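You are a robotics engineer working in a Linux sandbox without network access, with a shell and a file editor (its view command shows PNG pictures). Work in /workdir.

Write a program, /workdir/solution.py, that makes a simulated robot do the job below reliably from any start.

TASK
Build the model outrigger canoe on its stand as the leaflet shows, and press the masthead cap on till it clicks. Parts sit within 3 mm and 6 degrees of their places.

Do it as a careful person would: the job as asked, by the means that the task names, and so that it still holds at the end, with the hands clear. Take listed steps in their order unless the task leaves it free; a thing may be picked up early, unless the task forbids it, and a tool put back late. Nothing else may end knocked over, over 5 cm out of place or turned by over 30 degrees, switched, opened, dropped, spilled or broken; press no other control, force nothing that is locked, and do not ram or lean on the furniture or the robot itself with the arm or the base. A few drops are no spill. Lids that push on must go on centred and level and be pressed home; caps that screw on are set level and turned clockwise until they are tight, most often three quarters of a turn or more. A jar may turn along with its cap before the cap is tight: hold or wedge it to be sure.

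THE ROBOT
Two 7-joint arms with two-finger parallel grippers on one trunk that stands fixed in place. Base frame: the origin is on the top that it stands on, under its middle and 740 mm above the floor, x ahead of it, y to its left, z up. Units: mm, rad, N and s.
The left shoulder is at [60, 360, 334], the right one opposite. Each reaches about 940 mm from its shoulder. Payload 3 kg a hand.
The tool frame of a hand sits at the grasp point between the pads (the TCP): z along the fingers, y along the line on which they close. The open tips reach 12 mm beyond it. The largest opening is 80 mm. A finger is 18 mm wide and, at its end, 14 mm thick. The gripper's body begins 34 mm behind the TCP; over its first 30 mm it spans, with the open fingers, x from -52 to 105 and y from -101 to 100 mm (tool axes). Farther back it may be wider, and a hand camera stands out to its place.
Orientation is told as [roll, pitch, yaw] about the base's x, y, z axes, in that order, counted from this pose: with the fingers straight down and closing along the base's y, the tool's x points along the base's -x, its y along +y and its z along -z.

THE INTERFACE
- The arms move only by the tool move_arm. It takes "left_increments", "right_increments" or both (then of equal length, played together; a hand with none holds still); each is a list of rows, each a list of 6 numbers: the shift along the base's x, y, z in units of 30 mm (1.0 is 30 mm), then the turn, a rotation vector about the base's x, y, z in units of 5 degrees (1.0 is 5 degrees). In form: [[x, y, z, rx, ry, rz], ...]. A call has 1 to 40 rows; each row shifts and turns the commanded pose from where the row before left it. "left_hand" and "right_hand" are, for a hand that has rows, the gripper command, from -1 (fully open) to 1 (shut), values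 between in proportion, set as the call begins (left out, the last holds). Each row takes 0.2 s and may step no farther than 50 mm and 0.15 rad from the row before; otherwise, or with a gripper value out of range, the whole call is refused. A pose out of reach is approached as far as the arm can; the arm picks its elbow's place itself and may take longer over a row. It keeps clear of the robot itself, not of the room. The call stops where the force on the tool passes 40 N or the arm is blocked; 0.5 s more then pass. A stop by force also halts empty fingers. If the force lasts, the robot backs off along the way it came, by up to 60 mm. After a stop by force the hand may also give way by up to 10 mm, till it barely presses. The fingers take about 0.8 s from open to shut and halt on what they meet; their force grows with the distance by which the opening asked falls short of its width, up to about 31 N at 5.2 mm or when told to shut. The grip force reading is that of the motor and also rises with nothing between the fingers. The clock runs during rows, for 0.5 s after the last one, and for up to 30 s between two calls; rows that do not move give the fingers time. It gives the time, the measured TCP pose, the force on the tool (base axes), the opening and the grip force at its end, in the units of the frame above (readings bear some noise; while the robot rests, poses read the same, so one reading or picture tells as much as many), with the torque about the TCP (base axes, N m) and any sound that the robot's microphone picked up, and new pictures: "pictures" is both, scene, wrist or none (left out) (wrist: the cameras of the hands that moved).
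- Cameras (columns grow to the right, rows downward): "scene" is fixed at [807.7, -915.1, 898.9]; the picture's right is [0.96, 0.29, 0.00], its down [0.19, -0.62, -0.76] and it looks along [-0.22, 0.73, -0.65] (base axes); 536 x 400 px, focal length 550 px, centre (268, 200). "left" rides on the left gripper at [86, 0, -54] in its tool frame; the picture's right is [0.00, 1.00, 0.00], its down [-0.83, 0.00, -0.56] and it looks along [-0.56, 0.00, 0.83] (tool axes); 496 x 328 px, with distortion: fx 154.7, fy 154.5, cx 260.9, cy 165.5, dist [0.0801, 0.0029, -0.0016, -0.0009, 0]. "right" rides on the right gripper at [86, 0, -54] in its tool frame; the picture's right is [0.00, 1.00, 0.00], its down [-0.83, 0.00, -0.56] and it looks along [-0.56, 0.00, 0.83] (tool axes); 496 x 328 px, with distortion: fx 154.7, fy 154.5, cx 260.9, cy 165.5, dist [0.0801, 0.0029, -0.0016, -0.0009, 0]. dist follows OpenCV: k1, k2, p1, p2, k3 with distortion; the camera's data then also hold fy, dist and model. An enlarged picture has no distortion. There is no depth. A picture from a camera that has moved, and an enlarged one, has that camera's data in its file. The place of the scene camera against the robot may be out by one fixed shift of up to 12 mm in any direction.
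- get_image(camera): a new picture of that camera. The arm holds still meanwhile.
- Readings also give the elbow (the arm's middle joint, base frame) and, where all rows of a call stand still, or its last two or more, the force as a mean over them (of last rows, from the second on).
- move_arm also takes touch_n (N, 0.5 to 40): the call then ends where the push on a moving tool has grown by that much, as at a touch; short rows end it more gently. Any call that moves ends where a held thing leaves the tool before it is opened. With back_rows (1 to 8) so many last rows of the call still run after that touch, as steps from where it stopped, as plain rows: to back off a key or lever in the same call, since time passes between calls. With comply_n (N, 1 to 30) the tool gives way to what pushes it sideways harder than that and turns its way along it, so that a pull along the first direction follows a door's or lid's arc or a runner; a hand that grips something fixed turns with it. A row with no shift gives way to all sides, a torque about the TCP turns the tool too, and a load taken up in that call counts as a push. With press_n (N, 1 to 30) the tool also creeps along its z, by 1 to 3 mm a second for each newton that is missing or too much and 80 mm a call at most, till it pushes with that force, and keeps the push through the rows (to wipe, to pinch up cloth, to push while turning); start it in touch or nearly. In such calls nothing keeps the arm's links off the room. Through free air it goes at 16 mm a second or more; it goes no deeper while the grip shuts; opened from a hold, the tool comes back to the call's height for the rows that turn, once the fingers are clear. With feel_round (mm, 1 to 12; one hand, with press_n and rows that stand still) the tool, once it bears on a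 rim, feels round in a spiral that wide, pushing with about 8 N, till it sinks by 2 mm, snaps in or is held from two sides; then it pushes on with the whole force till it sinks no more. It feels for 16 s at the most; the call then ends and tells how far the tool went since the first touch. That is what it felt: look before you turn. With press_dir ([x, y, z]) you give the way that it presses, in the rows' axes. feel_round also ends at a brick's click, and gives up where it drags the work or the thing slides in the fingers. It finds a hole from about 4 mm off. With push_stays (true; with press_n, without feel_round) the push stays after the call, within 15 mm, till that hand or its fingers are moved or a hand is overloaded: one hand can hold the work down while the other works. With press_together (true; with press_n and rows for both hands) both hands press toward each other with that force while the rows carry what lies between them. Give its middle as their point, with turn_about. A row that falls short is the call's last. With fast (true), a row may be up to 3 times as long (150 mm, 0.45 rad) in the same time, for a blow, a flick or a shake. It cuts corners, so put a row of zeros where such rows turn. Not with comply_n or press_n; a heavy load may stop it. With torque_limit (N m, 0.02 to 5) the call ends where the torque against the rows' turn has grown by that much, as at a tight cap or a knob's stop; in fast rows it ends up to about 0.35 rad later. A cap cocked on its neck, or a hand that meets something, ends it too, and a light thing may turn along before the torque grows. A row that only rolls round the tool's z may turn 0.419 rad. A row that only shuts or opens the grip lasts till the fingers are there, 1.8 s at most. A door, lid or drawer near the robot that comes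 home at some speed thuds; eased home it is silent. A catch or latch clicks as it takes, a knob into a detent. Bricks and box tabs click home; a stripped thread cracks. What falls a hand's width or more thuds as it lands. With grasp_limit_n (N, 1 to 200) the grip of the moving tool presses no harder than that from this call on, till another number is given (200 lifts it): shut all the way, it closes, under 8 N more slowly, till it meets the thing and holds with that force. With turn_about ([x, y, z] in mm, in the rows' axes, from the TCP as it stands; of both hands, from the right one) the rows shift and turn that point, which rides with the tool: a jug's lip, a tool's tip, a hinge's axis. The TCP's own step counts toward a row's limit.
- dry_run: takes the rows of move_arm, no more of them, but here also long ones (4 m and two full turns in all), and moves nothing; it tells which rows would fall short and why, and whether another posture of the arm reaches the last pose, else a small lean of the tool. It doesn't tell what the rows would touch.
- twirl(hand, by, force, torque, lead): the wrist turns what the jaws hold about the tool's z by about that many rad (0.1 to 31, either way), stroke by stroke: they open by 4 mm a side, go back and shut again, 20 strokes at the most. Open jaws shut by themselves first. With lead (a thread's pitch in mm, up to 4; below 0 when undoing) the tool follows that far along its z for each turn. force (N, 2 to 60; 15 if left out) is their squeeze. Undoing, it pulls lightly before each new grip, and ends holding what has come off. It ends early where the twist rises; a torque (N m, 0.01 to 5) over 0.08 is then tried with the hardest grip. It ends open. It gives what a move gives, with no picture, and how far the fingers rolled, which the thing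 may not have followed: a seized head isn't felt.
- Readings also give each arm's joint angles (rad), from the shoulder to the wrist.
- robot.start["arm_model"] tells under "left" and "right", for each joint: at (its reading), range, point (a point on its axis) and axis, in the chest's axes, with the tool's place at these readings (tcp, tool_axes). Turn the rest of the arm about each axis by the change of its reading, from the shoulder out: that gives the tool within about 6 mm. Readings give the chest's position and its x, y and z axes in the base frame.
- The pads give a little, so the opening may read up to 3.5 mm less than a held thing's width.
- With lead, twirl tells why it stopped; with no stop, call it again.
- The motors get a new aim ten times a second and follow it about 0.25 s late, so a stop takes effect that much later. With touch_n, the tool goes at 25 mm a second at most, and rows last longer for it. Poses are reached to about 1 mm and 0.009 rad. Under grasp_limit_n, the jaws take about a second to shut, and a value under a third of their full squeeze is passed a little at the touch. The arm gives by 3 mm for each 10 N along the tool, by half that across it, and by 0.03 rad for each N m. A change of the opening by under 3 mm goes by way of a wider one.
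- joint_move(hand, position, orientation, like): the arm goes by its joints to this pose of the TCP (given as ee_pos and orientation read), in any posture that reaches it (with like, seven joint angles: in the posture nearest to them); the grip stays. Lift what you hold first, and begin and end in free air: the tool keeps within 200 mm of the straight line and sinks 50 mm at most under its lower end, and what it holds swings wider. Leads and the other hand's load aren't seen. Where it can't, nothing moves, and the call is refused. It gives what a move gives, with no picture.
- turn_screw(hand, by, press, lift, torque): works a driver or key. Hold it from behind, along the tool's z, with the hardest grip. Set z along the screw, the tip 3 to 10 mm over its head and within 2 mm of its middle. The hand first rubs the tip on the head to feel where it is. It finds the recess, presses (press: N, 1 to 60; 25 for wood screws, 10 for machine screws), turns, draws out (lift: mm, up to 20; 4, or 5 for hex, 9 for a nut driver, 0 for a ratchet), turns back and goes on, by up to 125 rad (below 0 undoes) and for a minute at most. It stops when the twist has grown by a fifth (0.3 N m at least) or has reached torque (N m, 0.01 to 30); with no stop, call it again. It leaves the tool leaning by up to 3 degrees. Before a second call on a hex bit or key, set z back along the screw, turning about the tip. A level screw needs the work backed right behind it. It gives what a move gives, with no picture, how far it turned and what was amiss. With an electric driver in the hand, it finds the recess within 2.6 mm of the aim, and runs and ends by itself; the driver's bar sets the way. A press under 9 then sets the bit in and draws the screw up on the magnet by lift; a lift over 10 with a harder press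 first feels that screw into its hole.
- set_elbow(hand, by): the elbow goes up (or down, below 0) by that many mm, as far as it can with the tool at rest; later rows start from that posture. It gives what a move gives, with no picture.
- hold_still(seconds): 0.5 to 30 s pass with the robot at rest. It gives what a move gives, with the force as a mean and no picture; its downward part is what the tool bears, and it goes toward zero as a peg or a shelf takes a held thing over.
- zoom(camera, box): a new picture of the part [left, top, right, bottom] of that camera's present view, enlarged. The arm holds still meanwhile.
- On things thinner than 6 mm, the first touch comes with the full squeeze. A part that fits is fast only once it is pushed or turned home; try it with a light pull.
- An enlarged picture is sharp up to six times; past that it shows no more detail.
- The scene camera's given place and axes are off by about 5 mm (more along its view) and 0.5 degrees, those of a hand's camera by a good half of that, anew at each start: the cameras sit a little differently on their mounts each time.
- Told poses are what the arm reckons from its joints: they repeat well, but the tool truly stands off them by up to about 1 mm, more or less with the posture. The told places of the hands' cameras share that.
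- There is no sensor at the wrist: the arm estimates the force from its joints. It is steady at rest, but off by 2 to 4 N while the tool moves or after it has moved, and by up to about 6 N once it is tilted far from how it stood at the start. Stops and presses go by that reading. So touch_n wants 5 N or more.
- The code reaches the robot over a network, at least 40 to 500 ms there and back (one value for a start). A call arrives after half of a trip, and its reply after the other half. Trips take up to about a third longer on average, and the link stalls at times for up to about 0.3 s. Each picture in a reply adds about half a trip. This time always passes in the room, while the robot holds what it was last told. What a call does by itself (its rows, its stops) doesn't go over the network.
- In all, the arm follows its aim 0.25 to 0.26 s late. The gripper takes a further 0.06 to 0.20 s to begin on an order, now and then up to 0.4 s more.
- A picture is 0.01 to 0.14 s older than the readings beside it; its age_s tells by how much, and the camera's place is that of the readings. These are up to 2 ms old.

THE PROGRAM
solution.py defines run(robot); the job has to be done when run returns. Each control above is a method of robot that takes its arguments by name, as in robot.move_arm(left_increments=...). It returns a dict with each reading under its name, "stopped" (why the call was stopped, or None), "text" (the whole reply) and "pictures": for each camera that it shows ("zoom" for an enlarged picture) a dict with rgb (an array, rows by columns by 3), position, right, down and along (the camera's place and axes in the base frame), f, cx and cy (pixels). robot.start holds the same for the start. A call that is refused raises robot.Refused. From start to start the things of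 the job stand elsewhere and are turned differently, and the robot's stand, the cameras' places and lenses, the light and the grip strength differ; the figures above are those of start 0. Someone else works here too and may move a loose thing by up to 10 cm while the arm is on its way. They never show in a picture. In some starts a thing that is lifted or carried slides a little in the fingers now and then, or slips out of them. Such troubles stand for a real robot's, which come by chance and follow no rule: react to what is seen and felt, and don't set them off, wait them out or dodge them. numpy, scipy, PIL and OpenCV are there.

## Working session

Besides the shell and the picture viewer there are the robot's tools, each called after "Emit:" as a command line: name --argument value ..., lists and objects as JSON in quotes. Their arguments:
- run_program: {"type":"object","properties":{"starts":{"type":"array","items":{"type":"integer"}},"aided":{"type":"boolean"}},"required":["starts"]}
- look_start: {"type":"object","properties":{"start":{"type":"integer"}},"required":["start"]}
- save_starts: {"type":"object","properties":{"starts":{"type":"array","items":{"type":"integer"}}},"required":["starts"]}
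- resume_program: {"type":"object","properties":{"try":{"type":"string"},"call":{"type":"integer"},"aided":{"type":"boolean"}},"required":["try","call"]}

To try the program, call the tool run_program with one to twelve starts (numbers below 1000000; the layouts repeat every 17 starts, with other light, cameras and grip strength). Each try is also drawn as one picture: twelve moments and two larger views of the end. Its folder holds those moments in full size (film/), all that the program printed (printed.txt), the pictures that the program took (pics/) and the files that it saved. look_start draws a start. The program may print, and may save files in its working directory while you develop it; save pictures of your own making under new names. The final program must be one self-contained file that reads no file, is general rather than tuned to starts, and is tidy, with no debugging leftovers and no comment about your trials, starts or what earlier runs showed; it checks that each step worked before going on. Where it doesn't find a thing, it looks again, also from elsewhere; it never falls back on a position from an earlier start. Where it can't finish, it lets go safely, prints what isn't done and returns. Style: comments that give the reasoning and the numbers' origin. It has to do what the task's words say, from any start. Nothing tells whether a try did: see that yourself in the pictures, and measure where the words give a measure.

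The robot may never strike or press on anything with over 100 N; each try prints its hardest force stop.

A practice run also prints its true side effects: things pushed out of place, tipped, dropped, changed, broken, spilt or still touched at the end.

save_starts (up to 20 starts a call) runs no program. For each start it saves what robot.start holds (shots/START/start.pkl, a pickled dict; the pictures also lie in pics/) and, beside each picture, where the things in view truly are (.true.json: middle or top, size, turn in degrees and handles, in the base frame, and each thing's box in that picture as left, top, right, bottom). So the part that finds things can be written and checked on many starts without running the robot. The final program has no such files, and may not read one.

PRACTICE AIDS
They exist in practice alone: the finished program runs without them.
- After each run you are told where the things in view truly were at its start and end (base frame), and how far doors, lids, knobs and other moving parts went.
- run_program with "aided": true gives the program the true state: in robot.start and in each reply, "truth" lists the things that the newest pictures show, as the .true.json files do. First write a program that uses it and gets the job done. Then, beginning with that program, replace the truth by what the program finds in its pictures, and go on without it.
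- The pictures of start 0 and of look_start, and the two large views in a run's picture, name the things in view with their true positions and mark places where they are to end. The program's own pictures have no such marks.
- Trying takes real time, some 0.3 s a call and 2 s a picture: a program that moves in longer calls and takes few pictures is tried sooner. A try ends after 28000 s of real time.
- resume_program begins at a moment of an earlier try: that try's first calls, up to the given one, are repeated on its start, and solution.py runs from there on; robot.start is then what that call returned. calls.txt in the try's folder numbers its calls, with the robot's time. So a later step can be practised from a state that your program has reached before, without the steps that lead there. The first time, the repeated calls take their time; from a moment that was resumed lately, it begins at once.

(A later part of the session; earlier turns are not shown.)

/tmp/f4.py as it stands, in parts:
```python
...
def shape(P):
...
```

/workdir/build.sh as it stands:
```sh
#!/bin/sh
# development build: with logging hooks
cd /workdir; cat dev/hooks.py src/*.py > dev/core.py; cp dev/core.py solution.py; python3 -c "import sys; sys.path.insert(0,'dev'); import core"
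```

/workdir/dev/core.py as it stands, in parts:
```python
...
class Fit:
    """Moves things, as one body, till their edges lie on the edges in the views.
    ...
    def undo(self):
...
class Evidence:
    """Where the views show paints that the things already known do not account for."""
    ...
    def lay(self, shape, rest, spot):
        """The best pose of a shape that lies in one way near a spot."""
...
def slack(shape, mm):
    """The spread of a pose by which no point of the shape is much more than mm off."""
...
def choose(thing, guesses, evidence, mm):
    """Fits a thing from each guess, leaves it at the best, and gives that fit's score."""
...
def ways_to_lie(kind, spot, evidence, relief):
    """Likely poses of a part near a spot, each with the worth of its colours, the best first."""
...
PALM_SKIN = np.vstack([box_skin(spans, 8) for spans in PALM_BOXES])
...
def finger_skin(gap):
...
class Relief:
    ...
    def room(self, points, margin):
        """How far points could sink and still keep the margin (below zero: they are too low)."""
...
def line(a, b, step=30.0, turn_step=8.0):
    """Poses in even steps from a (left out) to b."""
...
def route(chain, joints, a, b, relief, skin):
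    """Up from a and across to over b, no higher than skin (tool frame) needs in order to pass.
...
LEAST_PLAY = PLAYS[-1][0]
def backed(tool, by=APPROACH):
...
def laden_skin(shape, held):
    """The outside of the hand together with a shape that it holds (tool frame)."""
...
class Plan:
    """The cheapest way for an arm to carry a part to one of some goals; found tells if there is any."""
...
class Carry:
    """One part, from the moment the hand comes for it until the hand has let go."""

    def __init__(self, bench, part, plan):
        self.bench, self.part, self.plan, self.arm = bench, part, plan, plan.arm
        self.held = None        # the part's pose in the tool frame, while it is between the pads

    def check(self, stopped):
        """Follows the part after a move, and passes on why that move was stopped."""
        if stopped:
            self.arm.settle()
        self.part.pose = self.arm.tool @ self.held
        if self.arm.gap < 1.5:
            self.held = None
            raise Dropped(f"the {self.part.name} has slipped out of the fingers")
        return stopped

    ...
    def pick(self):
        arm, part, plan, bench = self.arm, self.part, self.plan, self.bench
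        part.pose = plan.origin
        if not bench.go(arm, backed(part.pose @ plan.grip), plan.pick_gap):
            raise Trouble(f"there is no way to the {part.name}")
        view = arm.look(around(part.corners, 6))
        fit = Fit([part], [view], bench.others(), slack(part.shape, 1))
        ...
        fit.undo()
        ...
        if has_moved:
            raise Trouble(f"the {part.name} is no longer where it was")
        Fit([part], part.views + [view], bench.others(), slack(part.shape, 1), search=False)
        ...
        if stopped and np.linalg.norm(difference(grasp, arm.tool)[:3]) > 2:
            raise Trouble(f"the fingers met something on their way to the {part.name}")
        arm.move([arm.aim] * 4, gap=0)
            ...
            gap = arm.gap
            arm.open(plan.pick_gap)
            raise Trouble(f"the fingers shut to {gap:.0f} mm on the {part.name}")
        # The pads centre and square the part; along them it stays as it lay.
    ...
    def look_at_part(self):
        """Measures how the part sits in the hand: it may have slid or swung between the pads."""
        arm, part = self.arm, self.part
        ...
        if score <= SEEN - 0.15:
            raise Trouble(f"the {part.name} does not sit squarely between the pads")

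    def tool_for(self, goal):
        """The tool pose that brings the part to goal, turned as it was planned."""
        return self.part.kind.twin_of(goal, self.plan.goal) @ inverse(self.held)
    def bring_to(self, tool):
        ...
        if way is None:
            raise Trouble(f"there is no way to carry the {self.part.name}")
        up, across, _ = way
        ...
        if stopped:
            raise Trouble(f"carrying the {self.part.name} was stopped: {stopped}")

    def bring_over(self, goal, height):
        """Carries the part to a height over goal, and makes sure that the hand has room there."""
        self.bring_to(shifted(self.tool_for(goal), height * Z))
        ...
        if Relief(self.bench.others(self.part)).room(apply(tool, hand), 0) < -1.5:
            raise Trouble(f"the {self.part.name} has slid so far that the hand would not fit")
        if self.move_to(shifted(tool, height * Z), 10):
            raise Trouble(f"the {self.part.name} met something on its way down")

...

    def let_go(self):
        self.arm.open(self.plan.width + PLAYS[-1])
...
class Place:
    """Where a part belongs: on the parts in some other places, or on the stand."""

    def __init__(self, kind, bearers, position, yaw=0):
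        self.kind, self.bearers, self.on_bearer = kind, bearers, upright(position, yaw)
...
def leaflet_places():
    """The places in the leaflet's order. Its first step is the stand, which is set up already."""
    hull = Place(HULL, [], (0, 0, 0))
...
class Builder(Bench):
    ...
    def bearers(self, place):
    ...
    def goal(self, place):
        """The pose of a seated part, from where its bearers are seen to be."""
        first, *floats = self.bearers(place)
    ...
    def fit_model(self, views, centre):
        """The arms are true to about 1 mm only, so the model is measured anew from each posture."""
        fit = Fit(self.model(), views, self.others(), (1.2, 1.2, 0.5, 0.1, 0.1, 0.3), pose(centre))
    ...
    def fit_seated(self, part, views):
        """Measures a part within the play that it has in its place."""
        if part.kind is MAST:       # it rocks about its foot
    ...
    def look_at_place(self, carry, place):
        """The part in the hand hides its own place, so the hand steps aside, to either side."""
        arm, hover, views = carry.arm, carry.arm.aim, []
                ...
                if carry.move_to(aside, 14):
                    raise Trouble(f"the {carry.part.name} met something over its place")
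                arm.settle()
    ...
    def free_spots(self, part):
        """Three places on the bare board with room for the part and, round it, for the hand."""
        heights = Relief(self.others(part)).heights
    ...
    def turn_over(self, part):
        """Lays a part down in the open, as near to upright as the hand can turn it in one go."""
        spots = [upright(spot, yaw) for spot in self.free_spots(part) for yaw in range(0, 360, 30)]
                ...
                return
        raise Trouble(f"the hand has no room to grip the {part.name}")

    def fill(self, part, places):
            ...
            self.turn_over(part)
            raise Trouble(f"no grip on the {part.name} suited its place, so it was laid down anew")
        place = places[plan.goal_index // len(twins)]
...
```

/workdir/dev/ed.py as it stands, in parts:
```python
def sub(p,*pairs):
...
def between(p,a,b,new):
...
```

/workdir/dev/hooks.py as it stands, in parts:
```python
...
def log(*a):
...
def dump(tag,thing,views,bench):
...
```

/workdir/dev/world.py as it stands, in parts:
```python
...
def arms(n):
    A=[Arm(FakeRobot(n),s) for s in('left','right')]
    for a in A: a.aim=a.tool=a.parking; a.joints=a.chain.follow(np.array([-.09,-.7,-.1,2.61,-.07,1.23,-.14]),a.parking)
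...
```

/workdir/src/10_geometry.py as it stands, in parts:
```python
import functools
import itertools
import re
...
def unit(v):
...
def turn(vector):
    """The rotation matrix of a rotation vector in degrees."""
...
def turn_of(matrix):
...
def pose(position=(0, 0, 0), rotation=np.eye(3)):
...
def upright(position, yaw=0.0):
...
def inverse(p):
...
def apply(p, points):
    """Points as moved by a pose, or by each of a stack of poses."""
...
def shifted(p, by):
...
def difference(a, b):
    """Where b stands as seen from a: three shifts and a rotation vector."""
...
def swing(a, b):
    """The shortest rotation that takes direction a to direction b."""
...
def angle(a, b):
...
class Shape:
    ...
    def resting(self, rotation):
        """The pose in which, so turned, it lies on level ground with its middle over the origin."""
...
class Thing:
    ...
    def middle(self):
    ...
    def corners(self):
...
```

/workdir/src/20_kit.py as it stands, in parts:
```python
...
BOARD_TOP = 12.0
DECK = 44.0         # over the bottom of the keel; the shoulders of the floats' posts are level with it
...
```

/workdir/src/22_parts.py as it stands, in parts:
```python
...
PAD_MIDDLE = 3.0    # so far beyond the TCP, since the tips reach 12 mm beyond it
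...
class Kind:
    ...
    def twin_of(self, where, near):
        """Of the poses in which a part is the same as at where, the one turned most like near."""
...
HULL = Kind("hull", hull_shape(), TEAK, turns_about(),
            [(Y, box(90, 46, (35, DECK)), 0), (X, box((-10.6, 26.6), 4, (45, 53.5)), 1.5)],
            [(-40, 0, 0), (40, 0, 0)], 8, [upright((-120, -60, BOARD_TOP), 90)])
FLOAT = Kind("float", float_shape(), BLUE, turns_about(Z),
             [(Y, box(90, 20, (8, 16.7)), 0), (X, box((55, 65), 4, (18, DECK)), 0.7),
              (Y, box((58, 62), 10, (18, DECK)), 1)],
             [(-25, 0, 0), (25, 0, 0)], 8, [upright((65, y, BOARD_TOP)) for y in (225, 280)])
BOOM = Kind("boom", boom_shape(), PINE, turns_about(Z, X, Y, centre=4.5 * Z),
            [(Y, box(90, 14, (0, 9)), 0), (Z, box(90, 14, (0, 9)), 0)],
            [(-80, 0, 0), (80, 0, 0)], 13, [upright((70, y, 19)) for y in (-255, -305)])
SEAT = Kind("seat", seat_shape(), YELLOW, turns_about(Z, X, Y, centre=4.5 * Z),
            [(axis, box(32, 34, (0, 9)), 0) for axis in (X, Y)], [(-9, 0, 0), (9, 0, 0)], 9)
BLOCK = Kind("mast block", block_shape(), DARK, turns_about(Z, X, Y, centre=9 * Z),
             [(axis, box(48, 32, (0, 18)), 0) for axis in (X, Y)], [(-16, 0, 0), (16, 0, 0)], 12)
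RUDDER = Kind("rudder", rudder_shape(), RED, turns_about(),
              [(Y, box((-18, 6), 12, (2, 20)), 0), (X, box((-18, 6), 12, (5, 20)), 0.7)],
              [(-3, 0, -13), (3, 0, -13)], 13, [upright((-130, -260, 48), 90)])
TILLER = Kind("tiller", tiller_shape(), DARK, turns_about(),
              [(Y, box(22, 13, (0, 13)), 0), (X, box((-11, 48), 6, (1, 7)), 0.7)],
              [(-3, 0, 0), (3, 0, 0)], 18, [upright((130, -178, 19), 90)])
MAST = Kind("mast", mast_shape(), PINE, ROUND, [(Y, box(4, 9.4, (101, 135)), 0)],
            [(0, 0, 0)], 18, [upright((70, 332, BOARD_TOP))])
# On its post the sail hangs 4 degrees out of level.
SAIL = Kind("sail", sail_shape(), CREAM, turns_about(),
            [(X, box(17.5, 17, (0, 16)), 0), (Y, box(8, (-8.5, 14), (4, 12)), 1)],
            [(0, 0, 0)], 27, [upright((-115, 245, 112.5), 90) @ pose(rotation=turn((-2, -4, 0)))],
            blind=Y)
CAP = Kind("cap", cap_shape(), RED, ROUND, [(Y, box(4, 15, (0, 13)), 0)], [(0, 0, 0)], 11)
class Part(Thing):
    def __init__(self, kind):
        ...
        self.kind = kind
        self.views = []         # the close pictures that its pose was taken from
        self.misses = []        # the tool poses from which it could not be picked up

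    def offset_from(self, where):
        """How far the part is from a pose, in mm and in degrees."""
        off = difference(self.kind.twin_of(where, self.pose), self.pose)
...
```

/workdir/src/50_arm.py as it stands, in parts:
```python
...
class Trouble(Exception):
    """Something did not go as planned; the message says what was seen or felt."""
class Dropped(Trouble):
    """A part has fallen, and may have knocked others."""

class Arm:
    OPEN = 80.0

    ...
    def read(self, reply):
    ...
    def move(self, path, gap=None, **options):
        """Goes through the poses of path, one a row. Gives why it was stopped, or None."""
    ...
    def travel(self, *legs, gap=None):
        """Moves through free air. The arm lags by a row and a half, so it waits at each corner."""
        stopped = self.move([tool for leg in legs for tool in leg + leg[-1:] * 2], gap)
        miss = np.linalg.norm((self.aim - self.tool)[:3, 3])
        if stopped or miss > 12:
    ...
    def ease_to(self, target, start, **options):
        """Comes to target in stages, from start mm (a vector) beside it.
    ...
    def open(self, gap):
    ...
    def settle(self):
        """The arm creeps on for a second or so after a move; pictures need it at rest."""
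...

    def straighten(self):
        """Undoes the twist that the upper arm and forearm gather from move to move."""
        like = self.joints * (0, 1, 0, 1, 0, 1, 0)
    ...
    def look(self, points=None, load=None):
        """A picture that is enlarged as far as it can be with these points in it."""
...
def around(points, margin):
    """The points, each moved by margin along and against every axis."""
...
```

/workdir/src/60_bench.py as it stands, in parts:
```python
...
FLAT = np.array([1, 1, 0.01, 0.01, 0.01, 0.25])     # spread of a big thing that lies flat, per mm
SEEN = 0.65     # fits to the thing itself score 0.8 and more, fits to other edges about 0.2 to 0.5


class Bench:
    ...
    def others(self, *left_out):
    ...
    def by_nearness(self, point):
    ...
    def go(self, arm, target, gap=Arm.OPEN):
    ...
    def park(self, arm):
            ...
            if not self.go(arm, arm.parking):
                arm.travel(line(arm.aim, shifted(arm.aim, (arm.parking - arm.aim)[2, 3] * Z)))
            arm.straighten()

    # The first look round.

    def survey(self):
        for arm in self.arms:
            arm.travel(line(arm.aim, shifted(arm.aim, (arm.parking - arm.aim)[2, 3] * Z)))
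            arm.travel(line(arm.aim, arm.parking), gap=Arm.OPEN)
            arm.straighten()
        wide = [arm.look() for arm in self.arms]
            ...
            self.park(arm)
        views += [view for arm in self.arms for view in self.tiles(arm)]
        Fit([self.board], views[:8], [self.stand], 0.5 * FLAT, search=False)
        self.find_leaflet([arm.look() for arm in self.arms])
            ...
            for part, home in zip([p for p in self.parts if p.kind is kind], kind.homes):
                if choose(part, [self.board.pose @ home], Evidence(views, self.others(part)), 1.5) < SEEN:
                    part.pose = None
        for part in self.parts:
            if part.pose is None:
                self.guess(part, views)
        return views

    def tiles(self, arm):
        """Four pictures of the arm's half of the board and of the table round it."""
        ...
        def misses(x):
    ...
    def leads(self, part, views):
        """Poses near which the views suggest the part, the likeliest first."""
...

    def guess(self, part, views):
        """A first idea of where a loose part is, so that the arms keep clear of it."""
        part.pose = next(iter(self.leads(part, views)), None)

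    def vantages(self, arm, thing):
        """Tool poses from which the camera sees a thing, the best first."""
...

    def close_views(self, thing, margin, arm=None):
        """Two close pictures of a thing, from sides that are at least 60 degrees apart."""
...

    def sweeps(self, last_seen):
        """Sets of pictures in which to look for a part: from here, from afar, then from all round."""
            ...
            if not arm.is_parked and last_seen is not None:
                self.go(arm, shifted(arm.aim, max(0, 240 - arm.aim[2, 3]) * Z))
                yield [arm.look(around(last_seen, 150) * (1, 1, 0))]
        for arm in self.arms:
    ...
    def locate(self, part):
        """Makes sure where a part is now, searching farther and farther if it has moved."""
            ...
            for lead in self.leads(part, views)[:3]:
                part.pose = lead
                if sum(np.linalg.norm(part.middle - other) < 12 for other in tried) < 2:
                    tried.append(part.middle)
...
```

```bash
cd /workdir && cat > src/65_carry.py <<'E'
# ----------------------------------------------------------------------------------------------
# Handling one part.
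# ----------------------------------------------------------------------------------------------

TOUCH = 12.0        # N; the arm's force reading is off by up to 6 N, and this harms no part
HOVER = 14.0        # mm between a carried part and whatever it is to go on or into


class Carry:
    """One part, from the moment the hand comes for it until the hand has let go."""

    def __init__(self, bench, part, plan):
        self.bench, self.part, self.plan, self.arm = bench, part, plan, plan.arm
        self.held = None        # the part's pose in the tool frame, while it is between the pads

    def relief(self):
        return Relief(self.bench.others(self.part))

    def check(self, stopped=None):
        """Follows the part after a move, and passes on why that move was stopped."""
        part = self.part
        if stopped:
            self.arm.settle()
        part.pose = self.arm.tool @ self.held
        if self.arm.gap < 1.5:
            fall = self.relief().room(apply(part.pose, part.shape.skin(160)[0]), 0)
            part.pose, part.is_measured, self.held = shifted(part.pose, -max(fall, 0) * Z), False, None
            raise Dropped(f"the {part.name} has slipped out of the fingers")
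        return stopped

    def move_to(self, tool, step, **options):
        return self.check(self.arm.move(line(self.arm.aim, tool, step), **options))

    def grip(self):
        arm, part, plan, bench = self.arm, self.part, self.plan, self.bench
        part.pose = plan.origin
        if not bench.go(arm, backed(part.pose @ plan.grip), plan.pick_gap):
            raise Trouble(f"there is no way to the {part.name}")
        view = arm.look(around(part.corners, 6))
        fit = Fit([part], [view], bench.others(), slack(part.shape, 1))
        log("ready", fit.score, fit.count, fit.change)
        has_moved = fit.score < GLIMPSED or np.abs(fit.change[:3]).max() > 4
        fit.undo()
        dump("ready", part, [view], bench)
        if has_moved:
            raise Trouble(f"the {part.name} is no longer where it was")
        Fit([part], part.views + [view], bench.others(), slack(part.shape, 1), search=False)
        part.pose = part.kind.twin_of(part.pose, plan.origin)
        grasp = part.pose @ plan.grip
        part.misses.append(grasp)
        stopped = arm.ease_to(grasp, -20 * grasp[:3, 2], touch_n=TOUCH)
        if stopped and np.linalg.norm(difference(grasp, arm.tool)[:3]) > 2:
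            log("met", difference(grasp, arm.tool), arm.force)
            arm.move(line(arm.aim, backed(arm.aim), 5))
            raise Trouble(f"the fingers met something on their way to the {part.name}")
        arm.move([arm.aim] * 4, gap=0)
        log("gripped", arm.gap, plan.width, difference(grasp, arm.tool), arm.force)
        if not -3.5 < arm.gap - plan.width < 2:     # the pads give by up to 3.5 mm
            gap = arm.gap
            arm.open(plan.pick_gap)
            raise Trouble(f"the fingers shut to {gap:.0f} mm on the {part.name}")
        # The pads centre and square the part; along them it stays as it lay.
        off = difference(grasp, arm.tool) * (1, 0, 1, 0, 1, 0)
        self.held = inverse(plan.grip @ pose(off[:3], turn(off[3:])))

    def lift(self):
        # The deepest holders are 20 mm deep, and only the masthead is longer.
        if self.move_to(shifted(self.arm.aim, (max(20, self.part.kind.depth) + 4) * Z), 4):
            raise Trouble(f"the {self.part.name} does not come free")
        self.part.misses.clear()
        self.look_at_part()

    def look_at_part(self):
        """Measures how the part sits in the hand: it may have slid or swung between the pads."""
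        arm, part = self.arm, self.part
        arm.settle()
        self.check()
        views = [arm.look(around(part.corners, 5))]
        if part.kind in (MAST, SAIL):       # their keys are small beside the whole
            views.append(arm.look(around(apply(part.pose, part.kind.keys), 25)))
        fits = []
        for mm in (1, 4, 9):
            spread = (mm, 0.4, mm, 0.7, 2.5 * mm, 0.7 * np.sqrt(mm))
            fit = Fit([part], views, self.bench.others(), spread, arm.tool @ pose(PAD_MIDDLE * Z))
            # A slide along the line of sight hardly shows, so a long one has to fit clearly better.
            fits.append((fit.score - 0.06 * (mm > 1), part.pose))
            if mm == 1 or fits[-1][0] > fits[0][0]: log("in hand", mm, fit.score, fit.count, fit.change, arm.gap)
            fit.undo()
            if fit.score > CERTAIN:
                break
        score, where = max(fits, key=lambda fit: fit[0])
        if score < GLIMPSED:
            dump("askew", part, views, self.bench)
            raise Trouble(f"the {part.name} does not sit squarely between the pads")
        part.pose, self.held = where, inverse(arm.tool) @ where
        dump("hand", part, views, self.bench)

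    def tool_for(self, goal):
        """The tool pose that brings the part to goal, turned as it was planned."""
        return self.part.kind.twin_of(goal, self.plan.goal) @ inverse(self.held)

    def bring_to(self, tool):
        arm = self.arm
        way = route(arm.chain, arm.joints, arm.aim, tool, self.relief(),
                    laden_skin(self.part.shape, self.held))
        if way is None:
            raise Trouble(f"there is no way to carry the {self.part.name}")
        up, across, _ = way
        stopped = self.check(arm.move(with_pauses(line(arm.aim, up[-1], 20), across)))
        if stopped:
            raise Trouble(f"carrying the {self.part.name} was stopped: {stopped}")

    def bring_over(self, goal, height):
        """Carries the part to a height over goal, and makes sure that the hand has room there."""
        self.bring_to(shifted(self.tool_for(goal), height * Z))
        self.look_at_part()
        tool = self.tool_for(goal)
        hand = np.vstack([finger_skin(self.plan.width), PALM_SKIN])
        if self.relief().room(apply(tool, hand), 0) < -1.5:
            raise Trouble(f"the {self.part.name} has slid so far that the hand would not fit")
        if self.move_to(shifted(tool, height * Z), 10):
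            raise Trouble(f"the {self.part.name} met something on its way down")

    def set_down(self, tool):
        """Lowers the part to 2 mm under where it should bear; the arm gives that much at 7 N."""
        if not self.check(self.arm.ease_to(shifted(tool, 8 * Z), 8 * Z, touch_n=TOUCH)):
            self.move_to(shifted(self.arm.aim, -10 * Z), 1.5, touch_n=TOUCH)
        self.let_go()

    def put_back(self):
        tool = self.plan.origin @ inverse(self.held)
        if np.linalg.norm((tool - self.arm.tool)[:2, 3]) > 3:
            self.bring_to(shifted(tool, 30 * Z))
            self.check(self.arm.ease_to(shifted(tool, 22 * Z), 8 * Z, touch_n=TOUCH))
        self.set_down(tool)

    def let_go(self):
        """Takes the push off first, lest the hand spring down as the fingers open."""
        arm = self.arm
        self.move_to(shifted(arm.aim, max(0, (arm.tool - arm.aim)[2, 3] - 1) * Z), 3)
        arm.open(self.plan.width + LEAST_PLAY)
        self.held = None
        arm.move(line(arm.aim, backed(arm.aim), 5), gap=self.plan.put_gap)


E
cat > src/70_build.py <<'E'
# ----------------------------------------------------------------------------------------------
# Building.
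# ----------------------------------------------------------------------------------------------

LIMIT_MM, LIMIT_DEGREES = 2.5, 4.5      # the task's 3 mm and 6 degrees, less the error in measuring


class Place:
    """Where a part belongs: on the parts in some other places, or on the stand.

    Its play lets it rock and twist there, and its weight makes it sag (all in degrees)."""

    def __init__(self, kind, bearers, position, yaw=0, rock=0.05, twist=0.5, sag=(0, 0, 0)):
        self.kind, self.bearers, self.on_bearer = kind, bearers, upright(position, yaw)
        self.play, self.sag = (0.5, 0.5, 0.25, rock, rock, twist), pose(rotation=turn(sag))
        self.part, self.tries = None, 0


def leaflet_places():
    """The places in the leaflet's order. Its first step is the stand, which is set up already."""
    hull = Place(HULL, [], (0, 0, 0))
    floats = [Place(FLOAT, [], (0, y, 0), rock=0.3) for y in (-80, 80)]
    booms = [Place(BOOM, [hull, *floats], (x, 0, DECK), 90) for x in (60, -60)]
    seat = Place(SEAT, [hull], (-99, 0, DECK), twist=1.5)
    block = Place(BLOCK, [hull], (8, 0, DECK), twist=1)
    rudder = Place(RUDDER, [hull], (-153, 0, DECK), rock=0.7, twist=2.5)
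    tiller = Place(TILLER, [rudder], (0, 0, 20), rock=0.7, twist=2.5)
    mast = Place(MAST, [block], (0, 0, 0), rock=1.5)
    sail = Place(SAIL, [mast], (0, 0, 135), rock=1.5, twist=2.5, sag=SAIL_SAG)
    cap = Place(CAP, [mast], (0, 0, 162 - CAP.depth), rock=1)
    return [hull, *floats, *booms, seat, block, rudder, tiller, mast, sail, cap]


class Builder(Bench):
    TRIES = 8       # for each place

    def __init__(self, robot):
        super().__init__(robot)
        self.places = leaflet_places()
        self.carry = None

    # Knowing the model.

    def model(self):
        return [place.part for place in self.places if place.part]

    def loose(self):
        return [part for part in self.parts if part not in self.model()]

    def stack(self, place):
        """The part in a place, and all that it bears."""
        return [place.part] + [part for rider in self.places if rider.part and rider.bearers[:1] == [place]
                               for part in self.stack(rider)]

    def goal(self, place):
        """The pose of a seated part, from where its bearers are seen to be."""
        if not place.bearers:
            return self.stand.pose @ place.on_bearer
        first, *floats = [bearer.part for bearer in place.bearers]
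        base = first.kind.twin_of(first.pose, self.stand.pose)
        goal = base @ place.on_bearer
        if floats:      # a boom has to meet their pins too: share out the misfit
            pins = [goal[:3, 3]] + [apply(FLOAT.twin_of(part.pose, base), place.on_bearer[:3, 3])
                                    for part in floats]
            goal = pose(np.average(pins, 0, (2, 1, 1)),
                        swing(goal[:3, 0], pins[2] - pins[1]) @ goal[:3, :3])
        return goal

    def fit_model(self, views, centre):
        """The arms are true to about 1 mm only, so the model is measured anew from each posture."""
        firm = [self.stand] + [part for part in self.model() if part.kind not in (MAST, SAIL, CAP)]
        fit = Fit(firm, views, self.others(), (1.2, 1.2, 0.5, 0.05, 0.05, 0.3), pose(centre))
        log("model", fit.score, fit.count, fit.change)
        if fit.score < GLIMPSED:
            fit.undo()

    def fit_seated(self, place, views):
        """Measures a part within the play that it has in its place."""
        fit = Fit(self.stack(place), views, self.others(), place.play, place.part.pose)
        log("seated", place.part.name, fit.score, fit.count, fit.change)
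        if fit.score < GLIMPSED:
            fit.undo()

    def fit_bearers(self, place, views):
        self.fit_model(views, self.goal(place)[:3, 3])
        for bearer in place.bearers:
            self.fit_seated(bearer, views)

    def has_clicked(self):
        """The cap snaps as it takes, and pops if it comes loose again."""
        return [sound for sound in self.sounds if sound in ("snap", "click", "pop")][-1:] not in ([], ["pop"])

    def sits_well(self, part, place):
        mm, degrees = part.offset_from(self.goal(place) @ place.sag)
        log("sits", part.name, mm, degrees, difference(part.kind.twin_of(self.goal(place), part.pose), part.pose))
        return mm < LIMIT_MM and degrees < LIMIT_DEGREES and (part.kind is not CAP or self.has_clicked())

    def accept(self, part, place):
        """Counts a part that has just been located as built in, if it sits well in the place."""
        if part.offset_from(self.goal(place))[0] > 40:
            return False
        self.fit_bearers(place, part.views)
        if not self.sits_well(part, place):
            return False
        place.part, part.pose = part, part.kind.twin_of(self.goal(place) @ place.sag, part.pose)
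        self.fit_seated(place, part.views)
        return True

    def review(self):
        """Looks the model over from two sides, and gives the places whose parts look amiss."""
        views = [arm.look(around(part.corners, 30)) for arm in self.go_round(self.stand)
                 for part in self.model() if part.kind in (HULL, BLOCK, RUDDER, SAIL, CAP)]
        self.fit_model(views, self.stand.middle)
        amiss = []
        for place in filter(lambda place: place.part, self.places):
            self.fit_seated(place, views)
            part, before = place.part, place.part.pose
            score = choose(part, [before], Evidence(views, self.others(part)), 1)
            log("review", part.name, score)
            if score < GLIMPSED or not self.sits_well(part, place):
                amiss.append(place)
            part.pose = before
        dump("review", self.stand, views, self)
        return amiss

    # Putting a part in.

    def plan(self, part, goals):
        for arm in self.by_nearness(part.middle):
            plan = Plan(arm, part, goals, self.others(part))
            if plan.found:
                return plan
        return None

    def take(self, part, plan):
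        self.carry = Carry(self, part, plan)
        self.carry.grip()
        return self.carry

    def look_at_place(self, carry, place):
        """The part in the hand hides its own place, so the hand steps aside, to either side."""
        arm, hover, views = carry.arm, carry.arm.aim, []
        keys = apply(self.goal(place), place.kind.keys + place.kind.depth * Z)
        region = around(keys, {HULL: 110, FLOAT: 50}.get(place.kind, 32))
        relief, skin = carry.relief(), laden_skin(carry.part.shape, carry.held)
        stops, rise = [], 0
        for side in (28, -28):
            aside = shifted(hover, side * unit(hover[:3, 1] * (1, 1, 0)))
            need = -relief.room(apply(np.array(line(hover, aside, 7)), skin), 4).min()
            if need < 20:
                stops, rise = stops + [aside], max(rise, need)
        for stop in [shifted(aside, rise * Z) for aside in stops] + [hover]:
            path = line(arm.aim, shifted(hover, rise * Z), 14) + line(shifted(hover, rise * Z), stop, 14)
            if carry.check(arm.move(path)):
                raise Trouble(f"the {carry.part.name} met something over its place")
            arm.settle()
            carry.check()
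            views.append(arm.look(region, carry.part))
        held, carry.part.pose = carry.part.pose, None       # each view knows where it was then
        self.fit_bearers(place, views)
        dump("mate", place.bearers[0].part if place.bearers else self.stand, views, self)
        carry.part.pose = held

    def press_home(self, carry, goal, may_feel):
        """Lowers the part into its seat from where it is. Tells whether it got there."""
        arm, part = carry.arm, carry.part
        seat, way = carry.tool_for(goal), goal[:3, 2]

        def height():
            return (arm.tool - seat)[:3, 3] @ way

        # Aiming 3 mm too deep presses it home with about 7 N.
        carry.move_to(shifted(arm.aim, -(height() + 3) * way), 1.5, touch_n=TOUCH)
        log("down", (arm.tool - seat)[:3, 3], arm.force)
        if may_feel and height() > 2:
            carry.check(arm.move([arm.aim] * 3, press_n=TOUCH, press_dir=(-way).tolist(), feel_round=4))
            log("felt", (arm.tool - seat)[:3, 3], arm.force)
        if part.kind is CAP:
            # Each further mm adds about 2 N. Pressing on hard after the click would spring the cap.
            for _ in range(10):
                if not self.has_clicked() and abs(height()) < 4:
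                    carry.move_to(shifted(arm.aim, -way), 1)
                    log("cap", (arm.tool - seat)[:3, 3], arm.force)
            return self.has_clicked()
        carry.look_at_part()
        keys = part.kind.keys
        proud = (apply(part.kind.twin_of(part.pose, goal), keys) - apply(goal, keys)) @ way
        log("proud", proud, part.offset_from(goal))
        return proud.max() < 2

    def insert(self, carry, place):
        depth = place.kind.depth
        carry.bring_over(self.goal(place), depth + HOVER)
        for attempt in range(4):
            self.look_at_place(carry, place)
            carry.look_at_part()
            goal = self.goal(place)
            seat, way = carry.tool_for(goal), goal[:3, 2]
            carry.check(carry.arm.ease_to(shifted(seat, (depth + 2) * way), 9 * way, touch_n=TOUCH))
            if self.press_home(carry, goal, attempt > 0):
                return
            carry.move_to(shifted(carry.arm.tool, (seat - carry.arm.tool)[:3, 3] @ way * way
                                  + (depth + HOVER) * way), 4)
        raise Trouble(f"the {carry.part.name} does not go into its place")

    def put_in(self, part, places):
        twins = part.kind.twins
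        plan = self.plan(part, np.concatenate([self.goal(place) @ twins for place in places]))
        if not plan:
            self.lay_aside(part)
            raise Trouble(f"no grip on the {part.name} suited its place, so it was laid down anew")
        place = places[plan.goal_index // len(twins)]
        carry = self.take(part, plan)
        carry.lift()
        self.insert(carry, place)
        carry.let_go()
        return place

    def is_started(self, part, place):
        """Whether a part is on its pegs or in its hole, if not yet home or not yet straight."""
        goal = self.goal(place)
        off = difference(goal, part.kind.twin_of(part.pose, goal))
        return (np.hypot(*off[:2]) < 3 and off[2] < part.kind.depth - 2 and np.hypot(*off[3:5]) < 12
                and (abs(off[5]) < 12 or part.kind is SAIL))

    def set_right(self, part, place):
        """Straightens a part and presses it home. Pulling it off might take its bearers along."""
        goal = self.goal(place)
        goal = shifted(goal, (part.kind.twin_of(part.pose, goal) - goal)[:3, 3] * (1, 1, 0))
        plan = self.plan(part, goal @ part.kind.twins)
        if not plan:
            raise Trouble(f"the hand has no room to set the {part.name} right")
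        plan.goal = plan.origin
        carry = self.take(part, plan)
        seat = carry.tool_for(goal)
        carry.move_to(shifted(seat, (carry.arm.tool - seat)[2, 3] * Z), 1.5, touch_n=TOUCH)
        if not self.press_home(carry, goal, True):
            carry.lift()
            self.insert(carry, place)
        carry.let_go()

    def free_spots(self, part):
        """Three places on the bare board with room for the part and, round it, for the hand."""
        heights = Relief(self.others(part)).heights
        bare, low = (cv2.distanceTransform(np.uint8(free), cv2.DIST_L2, 3)
                     for free in (np.abs(heights - BOARD_TOP) < 2, heights < 45))
        worth = np.minimum(bare, part.shape.radius + 25) + np.minimum(low, 130) / 5
        for _ in range(3):
            x, y = np.unravel_index(worth.argmax(), worth.shape)
            worth[x - 80:x + 80, y - 80:y + 80] = 0
            yield (*(Relief.CORNER + (x, y)), BOARD_TOP)

    def lay_aside(self, part):
        """Lays a part down in the open, as near to upright as the hand can turn it in one go."""
        spots = [upright(spot, yaw) for spot in self.free_spots(part) for yaw in range(0, 360, 30)]
        for rest in part.kind.rests:
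            plan = self.plan(part, spots @ part.shape.resting(rest))
            if plan:
                carry = self.take(part, plan)
                carry.lift()
                carry.bring_over(plan.goal, HOVER + 4)
                carry.set_down(carry.tool_for(plan.goal))
                return
        raise Trouble(f"the hand has no room to grip the {part.name}")

    def fill(self, part, places):
        """Gets a part into one of some places, and sees that it sits well there."""
        self.locate(part)
        place = min(places, key=lambda place: part.offset_from(self.goal(place)))
        if self.accept(part, place):
            return
        if self.is_started(part, place):
            self.set_right(part, place)
        else:
            place = self.put_in(part, places)
        if part.kind is SAIL:       # let go, it sags on the mast and draws the mast over as far again
            mast = pose(place.bearers[0].part.pose[:3, 3], self.stand.pose[:3, :3]) @ place.sag
            place.bearers[0].part.pose, part.pose = mast, mast @ place.on_bearer @ place.sag
        self.locate(part)
        if not self.accept(part, place):
            raise Trouble(f"the {part.name} does not sit as it should")

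    # The whole job.

    def free_hands(self):
        """Puts back what a hand still holds or, failing that, sets it down right where it is."""
        for way_out in (Carry.put_back, Carry.put_down):
            if self.carry and self.carry.held is not None:
                with reported():
                    way_out(self.carry)

    def reopen(self, places):
        """Marks places as still to be done, unless other parts rest on them."""
        for place in reversed(places):
            if not any(rider.part and place in rider.bearers for rider in self.places):
                place.part = None

    def work_on(self, place):
        places = [p for p in self.places if p.kind is place.kind and not p.part]
        parts = [part for part in self.loose() if part.kind is place.kind]
        # One of two equal parts may lie in the other's way; but what has been lifted is seen through.
        part = next((p for p in parts if p.was_held), parts[place.tries // 2 % len(parts)])
        log("=====", part.name, max(arm.reply["clock"] for arm in self.arms), usage())
        try:
            self.fill(part, places)
        except Trouble as trouble:
            print(trouble)
            log("TROUBLE", trouble)
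            place.tries += 1
            self.free_hands()
            if isinstance(trouble, Dropped):
                self.locate(part)
                self.reopen(self.review() if self.model() else [])
            if place.tries % 3 == 2:
                self.take_stock(self.loose())

    def build(self):
        """Gives the places that are not done."""
        for _ in range(3):
            while todo := [place for place in self.places if not place.part]:
                if todo[0].tries >= self.TRIES:
                    return todo
                with reported():
                    self.work_on(todo[0])
            amiss = self.review()
            self.reopen(amiss)
            if all(place.part for place in amiss):
                break
        return amiss


def run(robot):
    builder = Builder(robot)
    undone = builder.places
    with reported():
        builder.survey()
        undone = builder.build()
    for arm in builder.arms:
        with reported():
            builder.park(arm)
    if undone:
        print("Not done, or not seen to be right:", ", ".join(place.kind.name for place in undone))
    else:
        print("The canoe is built and its cap has clicked.")
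    log("END", [place.kind.name for place in undone], builder.sounds, usage())
E
cat > /tmp/e.py <<'E'
exec(open('/workdir/dev/ed.py').read())
sub('65_carry.py','''    def let_go(self):''','''    def put_down(self):
        lowest = self.part.corners[:, 2].min()
        self.move_to(shifted(self.arm.aim, -lowest * Z), 3, touch_n=TOUCH / 2)
        self.let_go()

    def let_go(self):''',
'''        self.part.misses.clear()
''','''        self.part.misses, self.part.was_lifted = [], True
''')
sub('70_build.py','p.was_held','p.was_lifted')
sub('22_parts.py','''# On its post the sail hangs 4 degrees out of level.
''','''SAIL_SAG = (-2.2, -3.3, 0)      # its collar has play, so it hangs out of level on post and mast
''','turn((-2, -4, 0))','turn(SAIL_SAG)',
'''        self.views = []         # the close pictures that its pose was taken from
        self.misses = []        # the tool poses from which it could not be picked up
''','''        self.views = []             # the close pictures that its pose was taken from
        self.is_measured = False    # whether that pose is more than a guess from colours
        self.misses = []            # the tool poses from which it could not be picked up
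        self.was_lifted = False
''')
sub('10_geometry.py','import functools\n','import contextlib\nimport functools\n')
sub('50_arm.py','''class Arm:
''','''@contextlib.contextmanager
def reported():
    """Prints any trouble and goes on."""
    try:
        yield
    except Trouble as trouble:
        print(trouble)
        log("TROUBLE", trouble)


def with_pauses(*legs):
    """The arm lags by a row and a half, so it waits for two at the end of each leg."""
    return [tool for leg in legs for tool in leg + leg[-1:] * 2]


class Arm:
''',
'''        """Moves through free air. The arm lags by a row and a half, so it waits at each corner."""
        stopped = self.move([tool for leg in legs for tool in leg + leg[-1:] * 2], gap)
''','''        """Moves through free air."""
        stopped = self.move(with_pauses(*legs), gap)
''',
'''    def straighten(self):
''','''    def rise(self, height):
        """Goes straight up to a height, or as far toward it as the arm reaches."""
        if self.aim[2, 3] < height:
            with contextlib.suppress(Trouble):
                self.travel(line(self.aim, shifted(self.aim, (height - self.aim[2, 3]) * Z)))

    def straighten(self):
''')
sub('60_bench.py','''SEEN = 0.65     # fits to the thing itself score 0.8 and more, fits to other edges about 0.2 to 0.5
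''','''
# Scores. Fits to the thing itself reach 0.75 to 0.98, fits to other edges about 0.2 to 0.5.
GLIMPSED, SEEN, CERTAIN = 0.5, 0.65, 0.88
''',
'''                arm.travel(line(arm.aim, shifted(arm.aim, (arm.parking - arm.aim)[2, 3] * Z)))
            arm.straighten()

''','''                arm.rise(arm.parking[2, 3])
            arm.straighten()

''',
'''            arm.travel(line(arm.aim, shifted(arm.aim, (arm.parking - arm.aim)[2, 3] * Z)))
''','''            arm.rise(arm.parking[2, 3])
''',
'''                if choose(part, [self.board.pose @ home], Evidence(views, self.others(part)), 1.5) < SEEN:
                    part.pose = None
        for part in self.parts:
            if part.pose is None:
                self.guess(part, views)
        return views
''','''                evidence = Evidence(views, self.others(part))
                part.is_measured = choose(part, [self.board.pose @ home], evidence, 1.5) > SEEN
                if not part.is_measured:
                    part.pose = None
        self.guess_missing(views)

    def overview(self):
        for arm in self.arms:
            self.park(arm)
        return [view for arm in self.arms for view in self.tiles(arm)]

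    def take_stock(self, parts):
        """Looks whether some parts still lie where they did, since others may have moved them."""
        views = self.overview()
        for part in filter(lambda part: part.pose is not None, parts):
            # A worth of zero means hidden; well below that, other colours show in its place.
            worth = Evidence(views, self.others(part)).worth(part.shape, part.pose[None])[0]
            log("stock", part.name, worth)
            if worth < -0.05:
                part.pose, part.is_measured = None, False
        self.guess_missing(views)
''',
'''        views += [view for arm in self.arms for view in self.tiles(arm)]
        Fit(''','''        views += self.overview()
        Fit(''',
'''    def guess(self, part, views):
        """A first idea of where a loose part is, so that the arms keep clear of it."""
        part.pose = next(iter(self.leads(part, views)), None)
''','''    def guess_missing(self, views):
        """A first idea of where the loose parts are, so that the arms keep clear of them."""
        for part in self.parts:
            if part.pose is None:
                part.pose = next(iter(self.leads(part, views)), None)
''',
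'''        for arm in self.arms:
            self.park(arm)
        yield [view for arm in self.arms for view in self.tiles(arm)]
''','''        yield self.overview()
''',
'''                self.go(arm, shifted(arm.aim, max(0, 240 - arm.aim[2, 3]) * Z))
''','''                arm.rise(240)
''',
'''                part.pose = lead
''','''                part.pose, part.is_measured = lead, False
''')
between('60_bench.py','    def close_views(','    def sweeps(','''    def go_round(self, thing):
        """Takes a camera to two sides of a thing, at least 75 degrees apart; gives the arm at each."""
        arm, first = self.by_nearness(thing.middle)[0], None
        for _ in range(2):
            for tool in self.vantages(arm, thing):
                if (first is None or angle(tool[:3, 0], first) > 75) and self.go(arm, tool):
                    first = tool[:3, 0]
                    yield arm
                    break

    def inspect(self, part):
        """Looks closely at where a part is thought to be. Tells whether it is there."""
        before = part.pose
        part.views = [arm.look(around(part.corners, 22)) for arm in self.go_round(part)]
        evidence, relief = Evidence(part.views, self.others(part)), Relief(self.others(part))
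        score = choose(part, [before], evidence, 2) if part.is_measured else 0
        if score < CERTAIN:
            spot = next(evidence.spots(part.kind, relief, part.middle[:2], (25, 25), 1))
            matches = ways_to_lie(part.kind, spot, evidence, relief)
            guesses = [where for worth, where in matches[:12] if worth > max(0.0, matches[0][0] - 0.2)]
            choose(part, [before] + guesses, evidence, 3)
            score = choose(part, [part.pose], evidence, 1.5)
        log("inspect", part.name, score, part.middle, part.pose[:3, 2], turn_of(part.pose[:3, :3]))
        dump("inspect", part, part.views, self)
        part.is_measured = score >= SEEN
        if not part.is_measured:
            part.pose = before
        return part.is_measured

''')
E
python3 /tmp/e.py; cat >> dev/hooks.py <<'E'
def usage():
    import resource
    r=resource.getrusage(resource.RUSAGE_SELF); return f'cpu {r.ru_utime+r.ru_stime:.0f} rss {r.ru_maxrss//1024}'
E
sed -i 's/A=\[Arm(FakeRobot(n),s) for/A=[Arm(FakeRobot(n),s,[]) for/' dev/world.py; ./build.sh; time python3 /tmp/t3.py 0 5 7 12 | cut -c1-175
```

```text
== layout 0
plan right hull cost 0.04 grip (11.2 0.00 38.5) 46.00 62.00 62.00 [90.00 (0.00 0.00 0.00)] [90.00 (0.00 0.00 0.00)] high 82.50 tries 1 1
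plan left float cost 1.24 grip (33.8 0.00 22.0) 20.00 36.00 36.00 [22.00 (0.00 0.00 0.00)] [-90.00 (0.00 0.00 0.00)] high 208.00 tries 1 432
plan left float cost 1.92 grip (60.0 0.00 33.0) 10.00 26.00 26.00 [-90.00 (0.00 0.00 0.00)] [-0.00 (0.00 0.00 0.00)] high 129.00 tries 1 53
plan right boom cost 0.71 grip (-22.5 0.00 -4.00) 14.00 30.00 30.00 [0.00 (0.00 -0.00 0.00)] [-0.00 (0.00 -0.00 0.00)] high 106.00 tries 1 15
plan right boom cost 0.43 grip (0.00 0.00 14.0) 14.00 30.00 30.00 [0.00 (0.00 0.00 0.00)] [-0.00 (0.00 0.00 0.00)] high 107.00 tries 1 5
plan right seat cost 1.53 grip (0.00 0.00 14.0) 34.00 40.00 50.00 [151.00 (0.00 0.00 0.00)] [90.00 (0.00 0.00 0.00)] high 103.00 tries 1 444
plan right mast block cost 0.35 grip (0.39 0.00 15.5) 32.00 48.00 48.00 [15.00 (-0.00 7.50 0.00)] [90.00 (-0.00 7.50 -0.00)] high 108.47 tries 7 15
plan right rudder cost 1.18 grip (-7.00 0.00 17.1) 12.00 28.00 28.00 [90.00 (0.00 30.0 0.00)] [90.00 (0.00 30.0 0.00)] high 130.10 tries 14 152
plan right tiller cost 1.70 grip (-7.15 0.00 16.8) 13.00 29.00 29.00 [90.00 (0.00 -22.5 0.00)] [90.00 (0.00 -22.5 0.00)] high 134.77 tries 1 984
plan left mast cost 0.12 grip (0.00 0.00 132.0) 9.40 25.40 25.40 [-60.00 (0.00 0.00 0.00)] [-60.00 (0.00 0.00 0.00)] high 230.00 tries 1 1
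plan left sail cost 1.38 grip (0.00 -5.78 10.9) 17.50 33.50 33.50 [-179.57 (-3.33 -12.8 -0.00)] [180.00 (0.00 -15.0 -0.00)] high 326.17 tries 1 1
   none left cap
   none right cap
== layout 5
plan right hull cost 0.11 grip (11.2 0.00 38.5) 46.00 62.00 62.00 [90.00 (0.00 0.00 0.00)] [90.00 (0.00 0.00 0.00)] high 82.50 tries 1 1
plan left float cost 2.03 grip (60.0 6.00 33.0) 10.00 26.00 26.00 [2.00 (0.00 0.00 0.00)] [-0.00 (0.00 0.00 0.00)] high 231.86 tries 1 497
plan left float cost 1.11 grip (33.8 0.00 22.0) 20.00 36.00 36.00 [-79.00 (0.00 0.00 0.00)] [-90.00 (0.00 0.00 0.00)] high 118.00 tries 1 430
plan right boom cost 0.71 grip (-22.5 0.00 -4.00) 14.00 30.00 30.00 [0.00 (0.00 -0.00 0.00)] [-0.00 (0.00 -0.00 0.00)] high 106.00 tries 1 14
plan right boom cost 0.33 grip (0.00 0.00 -4.00) 14.00 30.00 30.00 [0.00 (0.00 -0.00 0.00)] [-0.00 (0.00 -0.00 0.00)] high 106.00 tries 1 2
plan right seat cost 0.25 grip (0.00 0.00 14.0) 34.00 50.00 50.00 [69.00 (0.00 0.00 0.00)] [90.00 (0.00 0.00 0.00)] high 103.00 tries 1 1
plan right mast block cost 0.54 grip (0.00 0.00 2.00) 32.00 48.00 48.00 [100.00 (-2.32 -16.4 0.00)] [90.00 (0.00 -0.00 0.00)] high 111.78 tries 1 45
plan right rudder cost 0.23 grip (-10.0 0.00 14.5) 12.00 28.00 28.00 [90.00 (0.00 0.00 0.00)] [90.00 (0.00 0.00 0.00)] high 127.50 tries 1 1
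plan right tiller cost 1.75 grip (-7.15 0.00 16.8) 13.00 29.00 29.00 [90.00 (0.00 -22.5 0.00)] [90.00 (0.00 -22.5 0.00)] high 134.77 tries 1 1031
plan left mast cost 0.09 grip (0.00 0.00 132.0) 9.40 25.40 25.40 [-60.00 (0.00 0.00 0.00)] [-60.00 (0.00 0.00 0.00)] high 230.00 tries 1 1
plan left sail cost 1.35 grip (0.00 -5.78 10.9) 17.50 33.50 33.50 [-179.57 (-3.33 -12.8 -0.00)] [180.00 (0.00 -15.0 -0.00)] high 326.17 tries 1 1
plan right cap cost 0.81 grip (2.28 0.00 15.4) 15.00 31.00 31.00 [11.00 (0.00 -15.0 0.00)] [60.00 (-0.00 -15.0 -0.00)] high 296.22 tries 1 348
== layout 7
plan right hull cost 0.04 grip (11.2 0.00 38.5) 46.00 62.00 62.00 [90.00 (0.00 0.00 0.00)] [90.00 (0.00 0.00 0.00)] high 82.50 tries 1 1
plan left float cost 1.91 grip (60.0 0.00 33.0) 10.00 26.00 26.00 [-90.00 (0.00 0.00 0.00)] [-0.00 (0.00 0.00 0.00)] high 129.00 tries 1 53
plan left float cost 1.92 grip (60.0 0.00 33.0) 10.00 26.00 26.00 [-18.00 (0.00 0.00 0.00)] [-0.00 (0.00 0.00 0.00)] high 161.74 tries 1 487
plan right boom cost 0.72 grip (-22.5 0.00 -4.00) 14.00 30.00 30.00 [0.00 (0.00 -0.00 0.00)] [-0.00 (0.00 -0.00 0.00)] high 106.00 tries 1 15
plan right boom cost 0.42 grip (0.00 0.00 14.0) 14.00 30.00 30.00 [0.00 (0.00 0.00 0.00)] [-0.00 (0.00 0.00 0.00)] high 107.00 tries 1 5
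plan right seat cost 1.15 grip (-0.78 0.00 15.4) 34.00 50.00 50.00 [130.00 (-0.00 -15.0 0.00)] [90.00 (-0.00 -15.0 -0.00)] high 174.40 tries 26 57
   time 3.046992301940918
plan right mast block cost 0.33 grip (0.00 0.00 3.50) 32.00 48.00 48.00 [-19.00 (11.0 5.69 0.00)] [90.00 (0.00 -0.00 0.00)] high 107.68 tries 1 5
plan right rudder cost 0.34 grip (-8.11 0.00 16.0) 12.00 28.00 28.00 [90.00 (-0.00 7.50 -0.00)] [90.00 (-0.00 7.50 -0.00)] high 128.97 tries 3 17
plan right tiller cost 1.70 grip (-7.15 0.00 16.8) 13.00 29.00 29.00 [90.00 (0.00 -22.5 0.00)] [90.00 (0.00 -22.5 0.00)] high 134.77 tries 1 990
plan left mast cost 0.13 grip (0.00 0.00 132.0) 9.40 25.40 25.40 [-60.00 (0.00 0.00 0.00)] [-60.00 (0.00 0.00 0.00)] high 230.00 tries 1 1
plan left sail cost 1.39 grip (0.00 -5.78 10.9) 17.50 33.50 33.50 [-179.57 (-3.33 -12.8 -0.00)] [180.00 (0.00 -15.0 -0.00)] high 326.17 tries 1 1
   none right cap
   none left cap
== layout 12
plan right hull cost 0.05 grip (11.2 0.00 38.5) 46.00 62.00 62.00 [90.00 (0.00 0.00 0.00)] [90.00 (0.00 0.00 0.00)] high 82.50 tries 1 1
plan left float cost 1.91 grip (60.0 0.00 33.0) 10.00 26.00 26.00 [-90.00 (0.00 0.00 0.00)] [-0.00 (0.00 0.00 0.00)] high 129.00 tries 1 53
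plan left float cost 1.43 grip (33.8 0.00 22.0) 20.00 36.00 36.00 [104.00 (0.00 0.00 0.00)] [-90.00 (0.00 0.00 0.00)] high 208.00 tries 1 466
plan right boom cost 0.72 grip (-22.5 0.00 -4.00) 14.00 30.00 30.00 [0.00 (0.00 -0.00 0.00)] [-0.00 (0.00 -0.00 0.00)] high 106.00 tries 1 15
plan right boom cost 0.42 grip (0.00 0.00 14.0) 14.00 30.00 30.00 [0.00 (0.00 0.00 0.00)] [-0.00 (0.00 0.00 0.00)] high 107.00 tries 1 5
   none right seat
   none left seat
   time 3.061530351638794
plan right mast block cost 1.03 grip (0.00 0.00 17.0) 48.00 64.00 55.00 [42.00 (0.00 0.00 0.00)] [-0.00 (0.00 0.00 0.00)] high 110.00 tries 1 993
plan right rudder cost 0.16 grip (-10.0 0.00 14.5) 12.00 28.00 28.00 [90.00 (0.00 0.00 0.00)] [90.00 (0.00 0.00 0.00)] high 127.50 tries 1 1
plan right tiller cost 1.71 grip (-7.15 0.00 16.8) 13.00 29.00 29.00 [90.00 (0.00 -22.5 0.00)] [90.00 (0.00 -22.5 0.00)] high 134.77 tries 1 993
plan left mast cost 0.14 grip (0.00 0.00 132.0) 9.40 25.40 25.40 [-60.00 (0.00 0.00 0.00)] [-60.00 (0.00 0.00 0.00)] high 230.00 tries 1 1
plan left sail cost 1.40 grip (0.00 -5.78 10.9) 17.50 33.50 33.50 [-179.57 (-3.33 -12.8 -0.00)] [180.00 (0.00 -15.0 -0.00)] high 326.17 tries 1 1
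plan left cap cost 0.21 grip (-1.50 0.00 14.0) 15.00 31.00 31.00 [-117.00 (0.00 0.00 0.00)] [-120.00 (0.00 0.00 0.00)] high 256.00 tries 1 25
real	0m23.793s
user	0m23.460s
sys	0m0.486s
```

```bash
cd /workdir && cat > /tmp/t5.py <<'E'
exec(open('/tmp/t4.py').read().split("if __name__")[0])
core.log=lambda *a:None
for n in map(int,sys.argv[1:]):
    b=builder(n,0); out=[]
    for place in b.places:
        places=[p for p in b.places if p.kind is place.kind and not p.part]
        part=sorted([p for p in b.loose() if p.kind is place.kind],key=lambda p:abs(p.pose[2,2]-12))[0]; tw=part.kind.twins; s=part.name[-5:]
        if Relief([p for p in b.loose() if p is not part]).room(apply(part.pose,part.shape.skin(400)[0]),0)<-3: s+='(UNDER)'
        for k in range(3):
            pl=b.plan(part,np.concatenate([b.goal(p)@tw for p in places]))
            if pl: s+=f' {pl.cost:.1f}'; break
            spots=[upright(sp,y) for sp in b.free_spots(part) for y in range(0,360,30)]
            for rest in part.kind.rests:
                q=b.plan(part,spots@part.shape.resting(rest))
                if q: break
            s+=f' aside {q.cost:.1f} lean {angle((q.origin@q.grip)[:3,2],-Z):.0f}' if q else ' STUCK'
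            if not q: break
            part.pose=q.goal
        p=places[pl.goal_index//len(tw)] if pl else places[0]
        p.part=part; part.pose=b.goal(p)
        if not pl or k or pl.cost>2.1 or 'UNDER' in s: out.append(s)
    print(n,'; '.join(out),flush=True)
E
(python3 /tmp/t5.py 0 1 2 3 4 5 6 7 8 > /tmp/o1 &  python3 /tmp/t5.py 9 10 11 12 13 14 15 16 > /tmp/o2; wait); cat /tmp/o1 /tmp/o2
```

```text
0 cap aside 0.8 lean 27 2.4
1 seat 2.4
2 float 4.3
3 cap 2.4
4 
5 
6 seat STUCK
7 cap STUCK
8 
9 
10 
11 
12 seat STUCK
13 cap 2.7
14 
15 seat 3.3
16 
```

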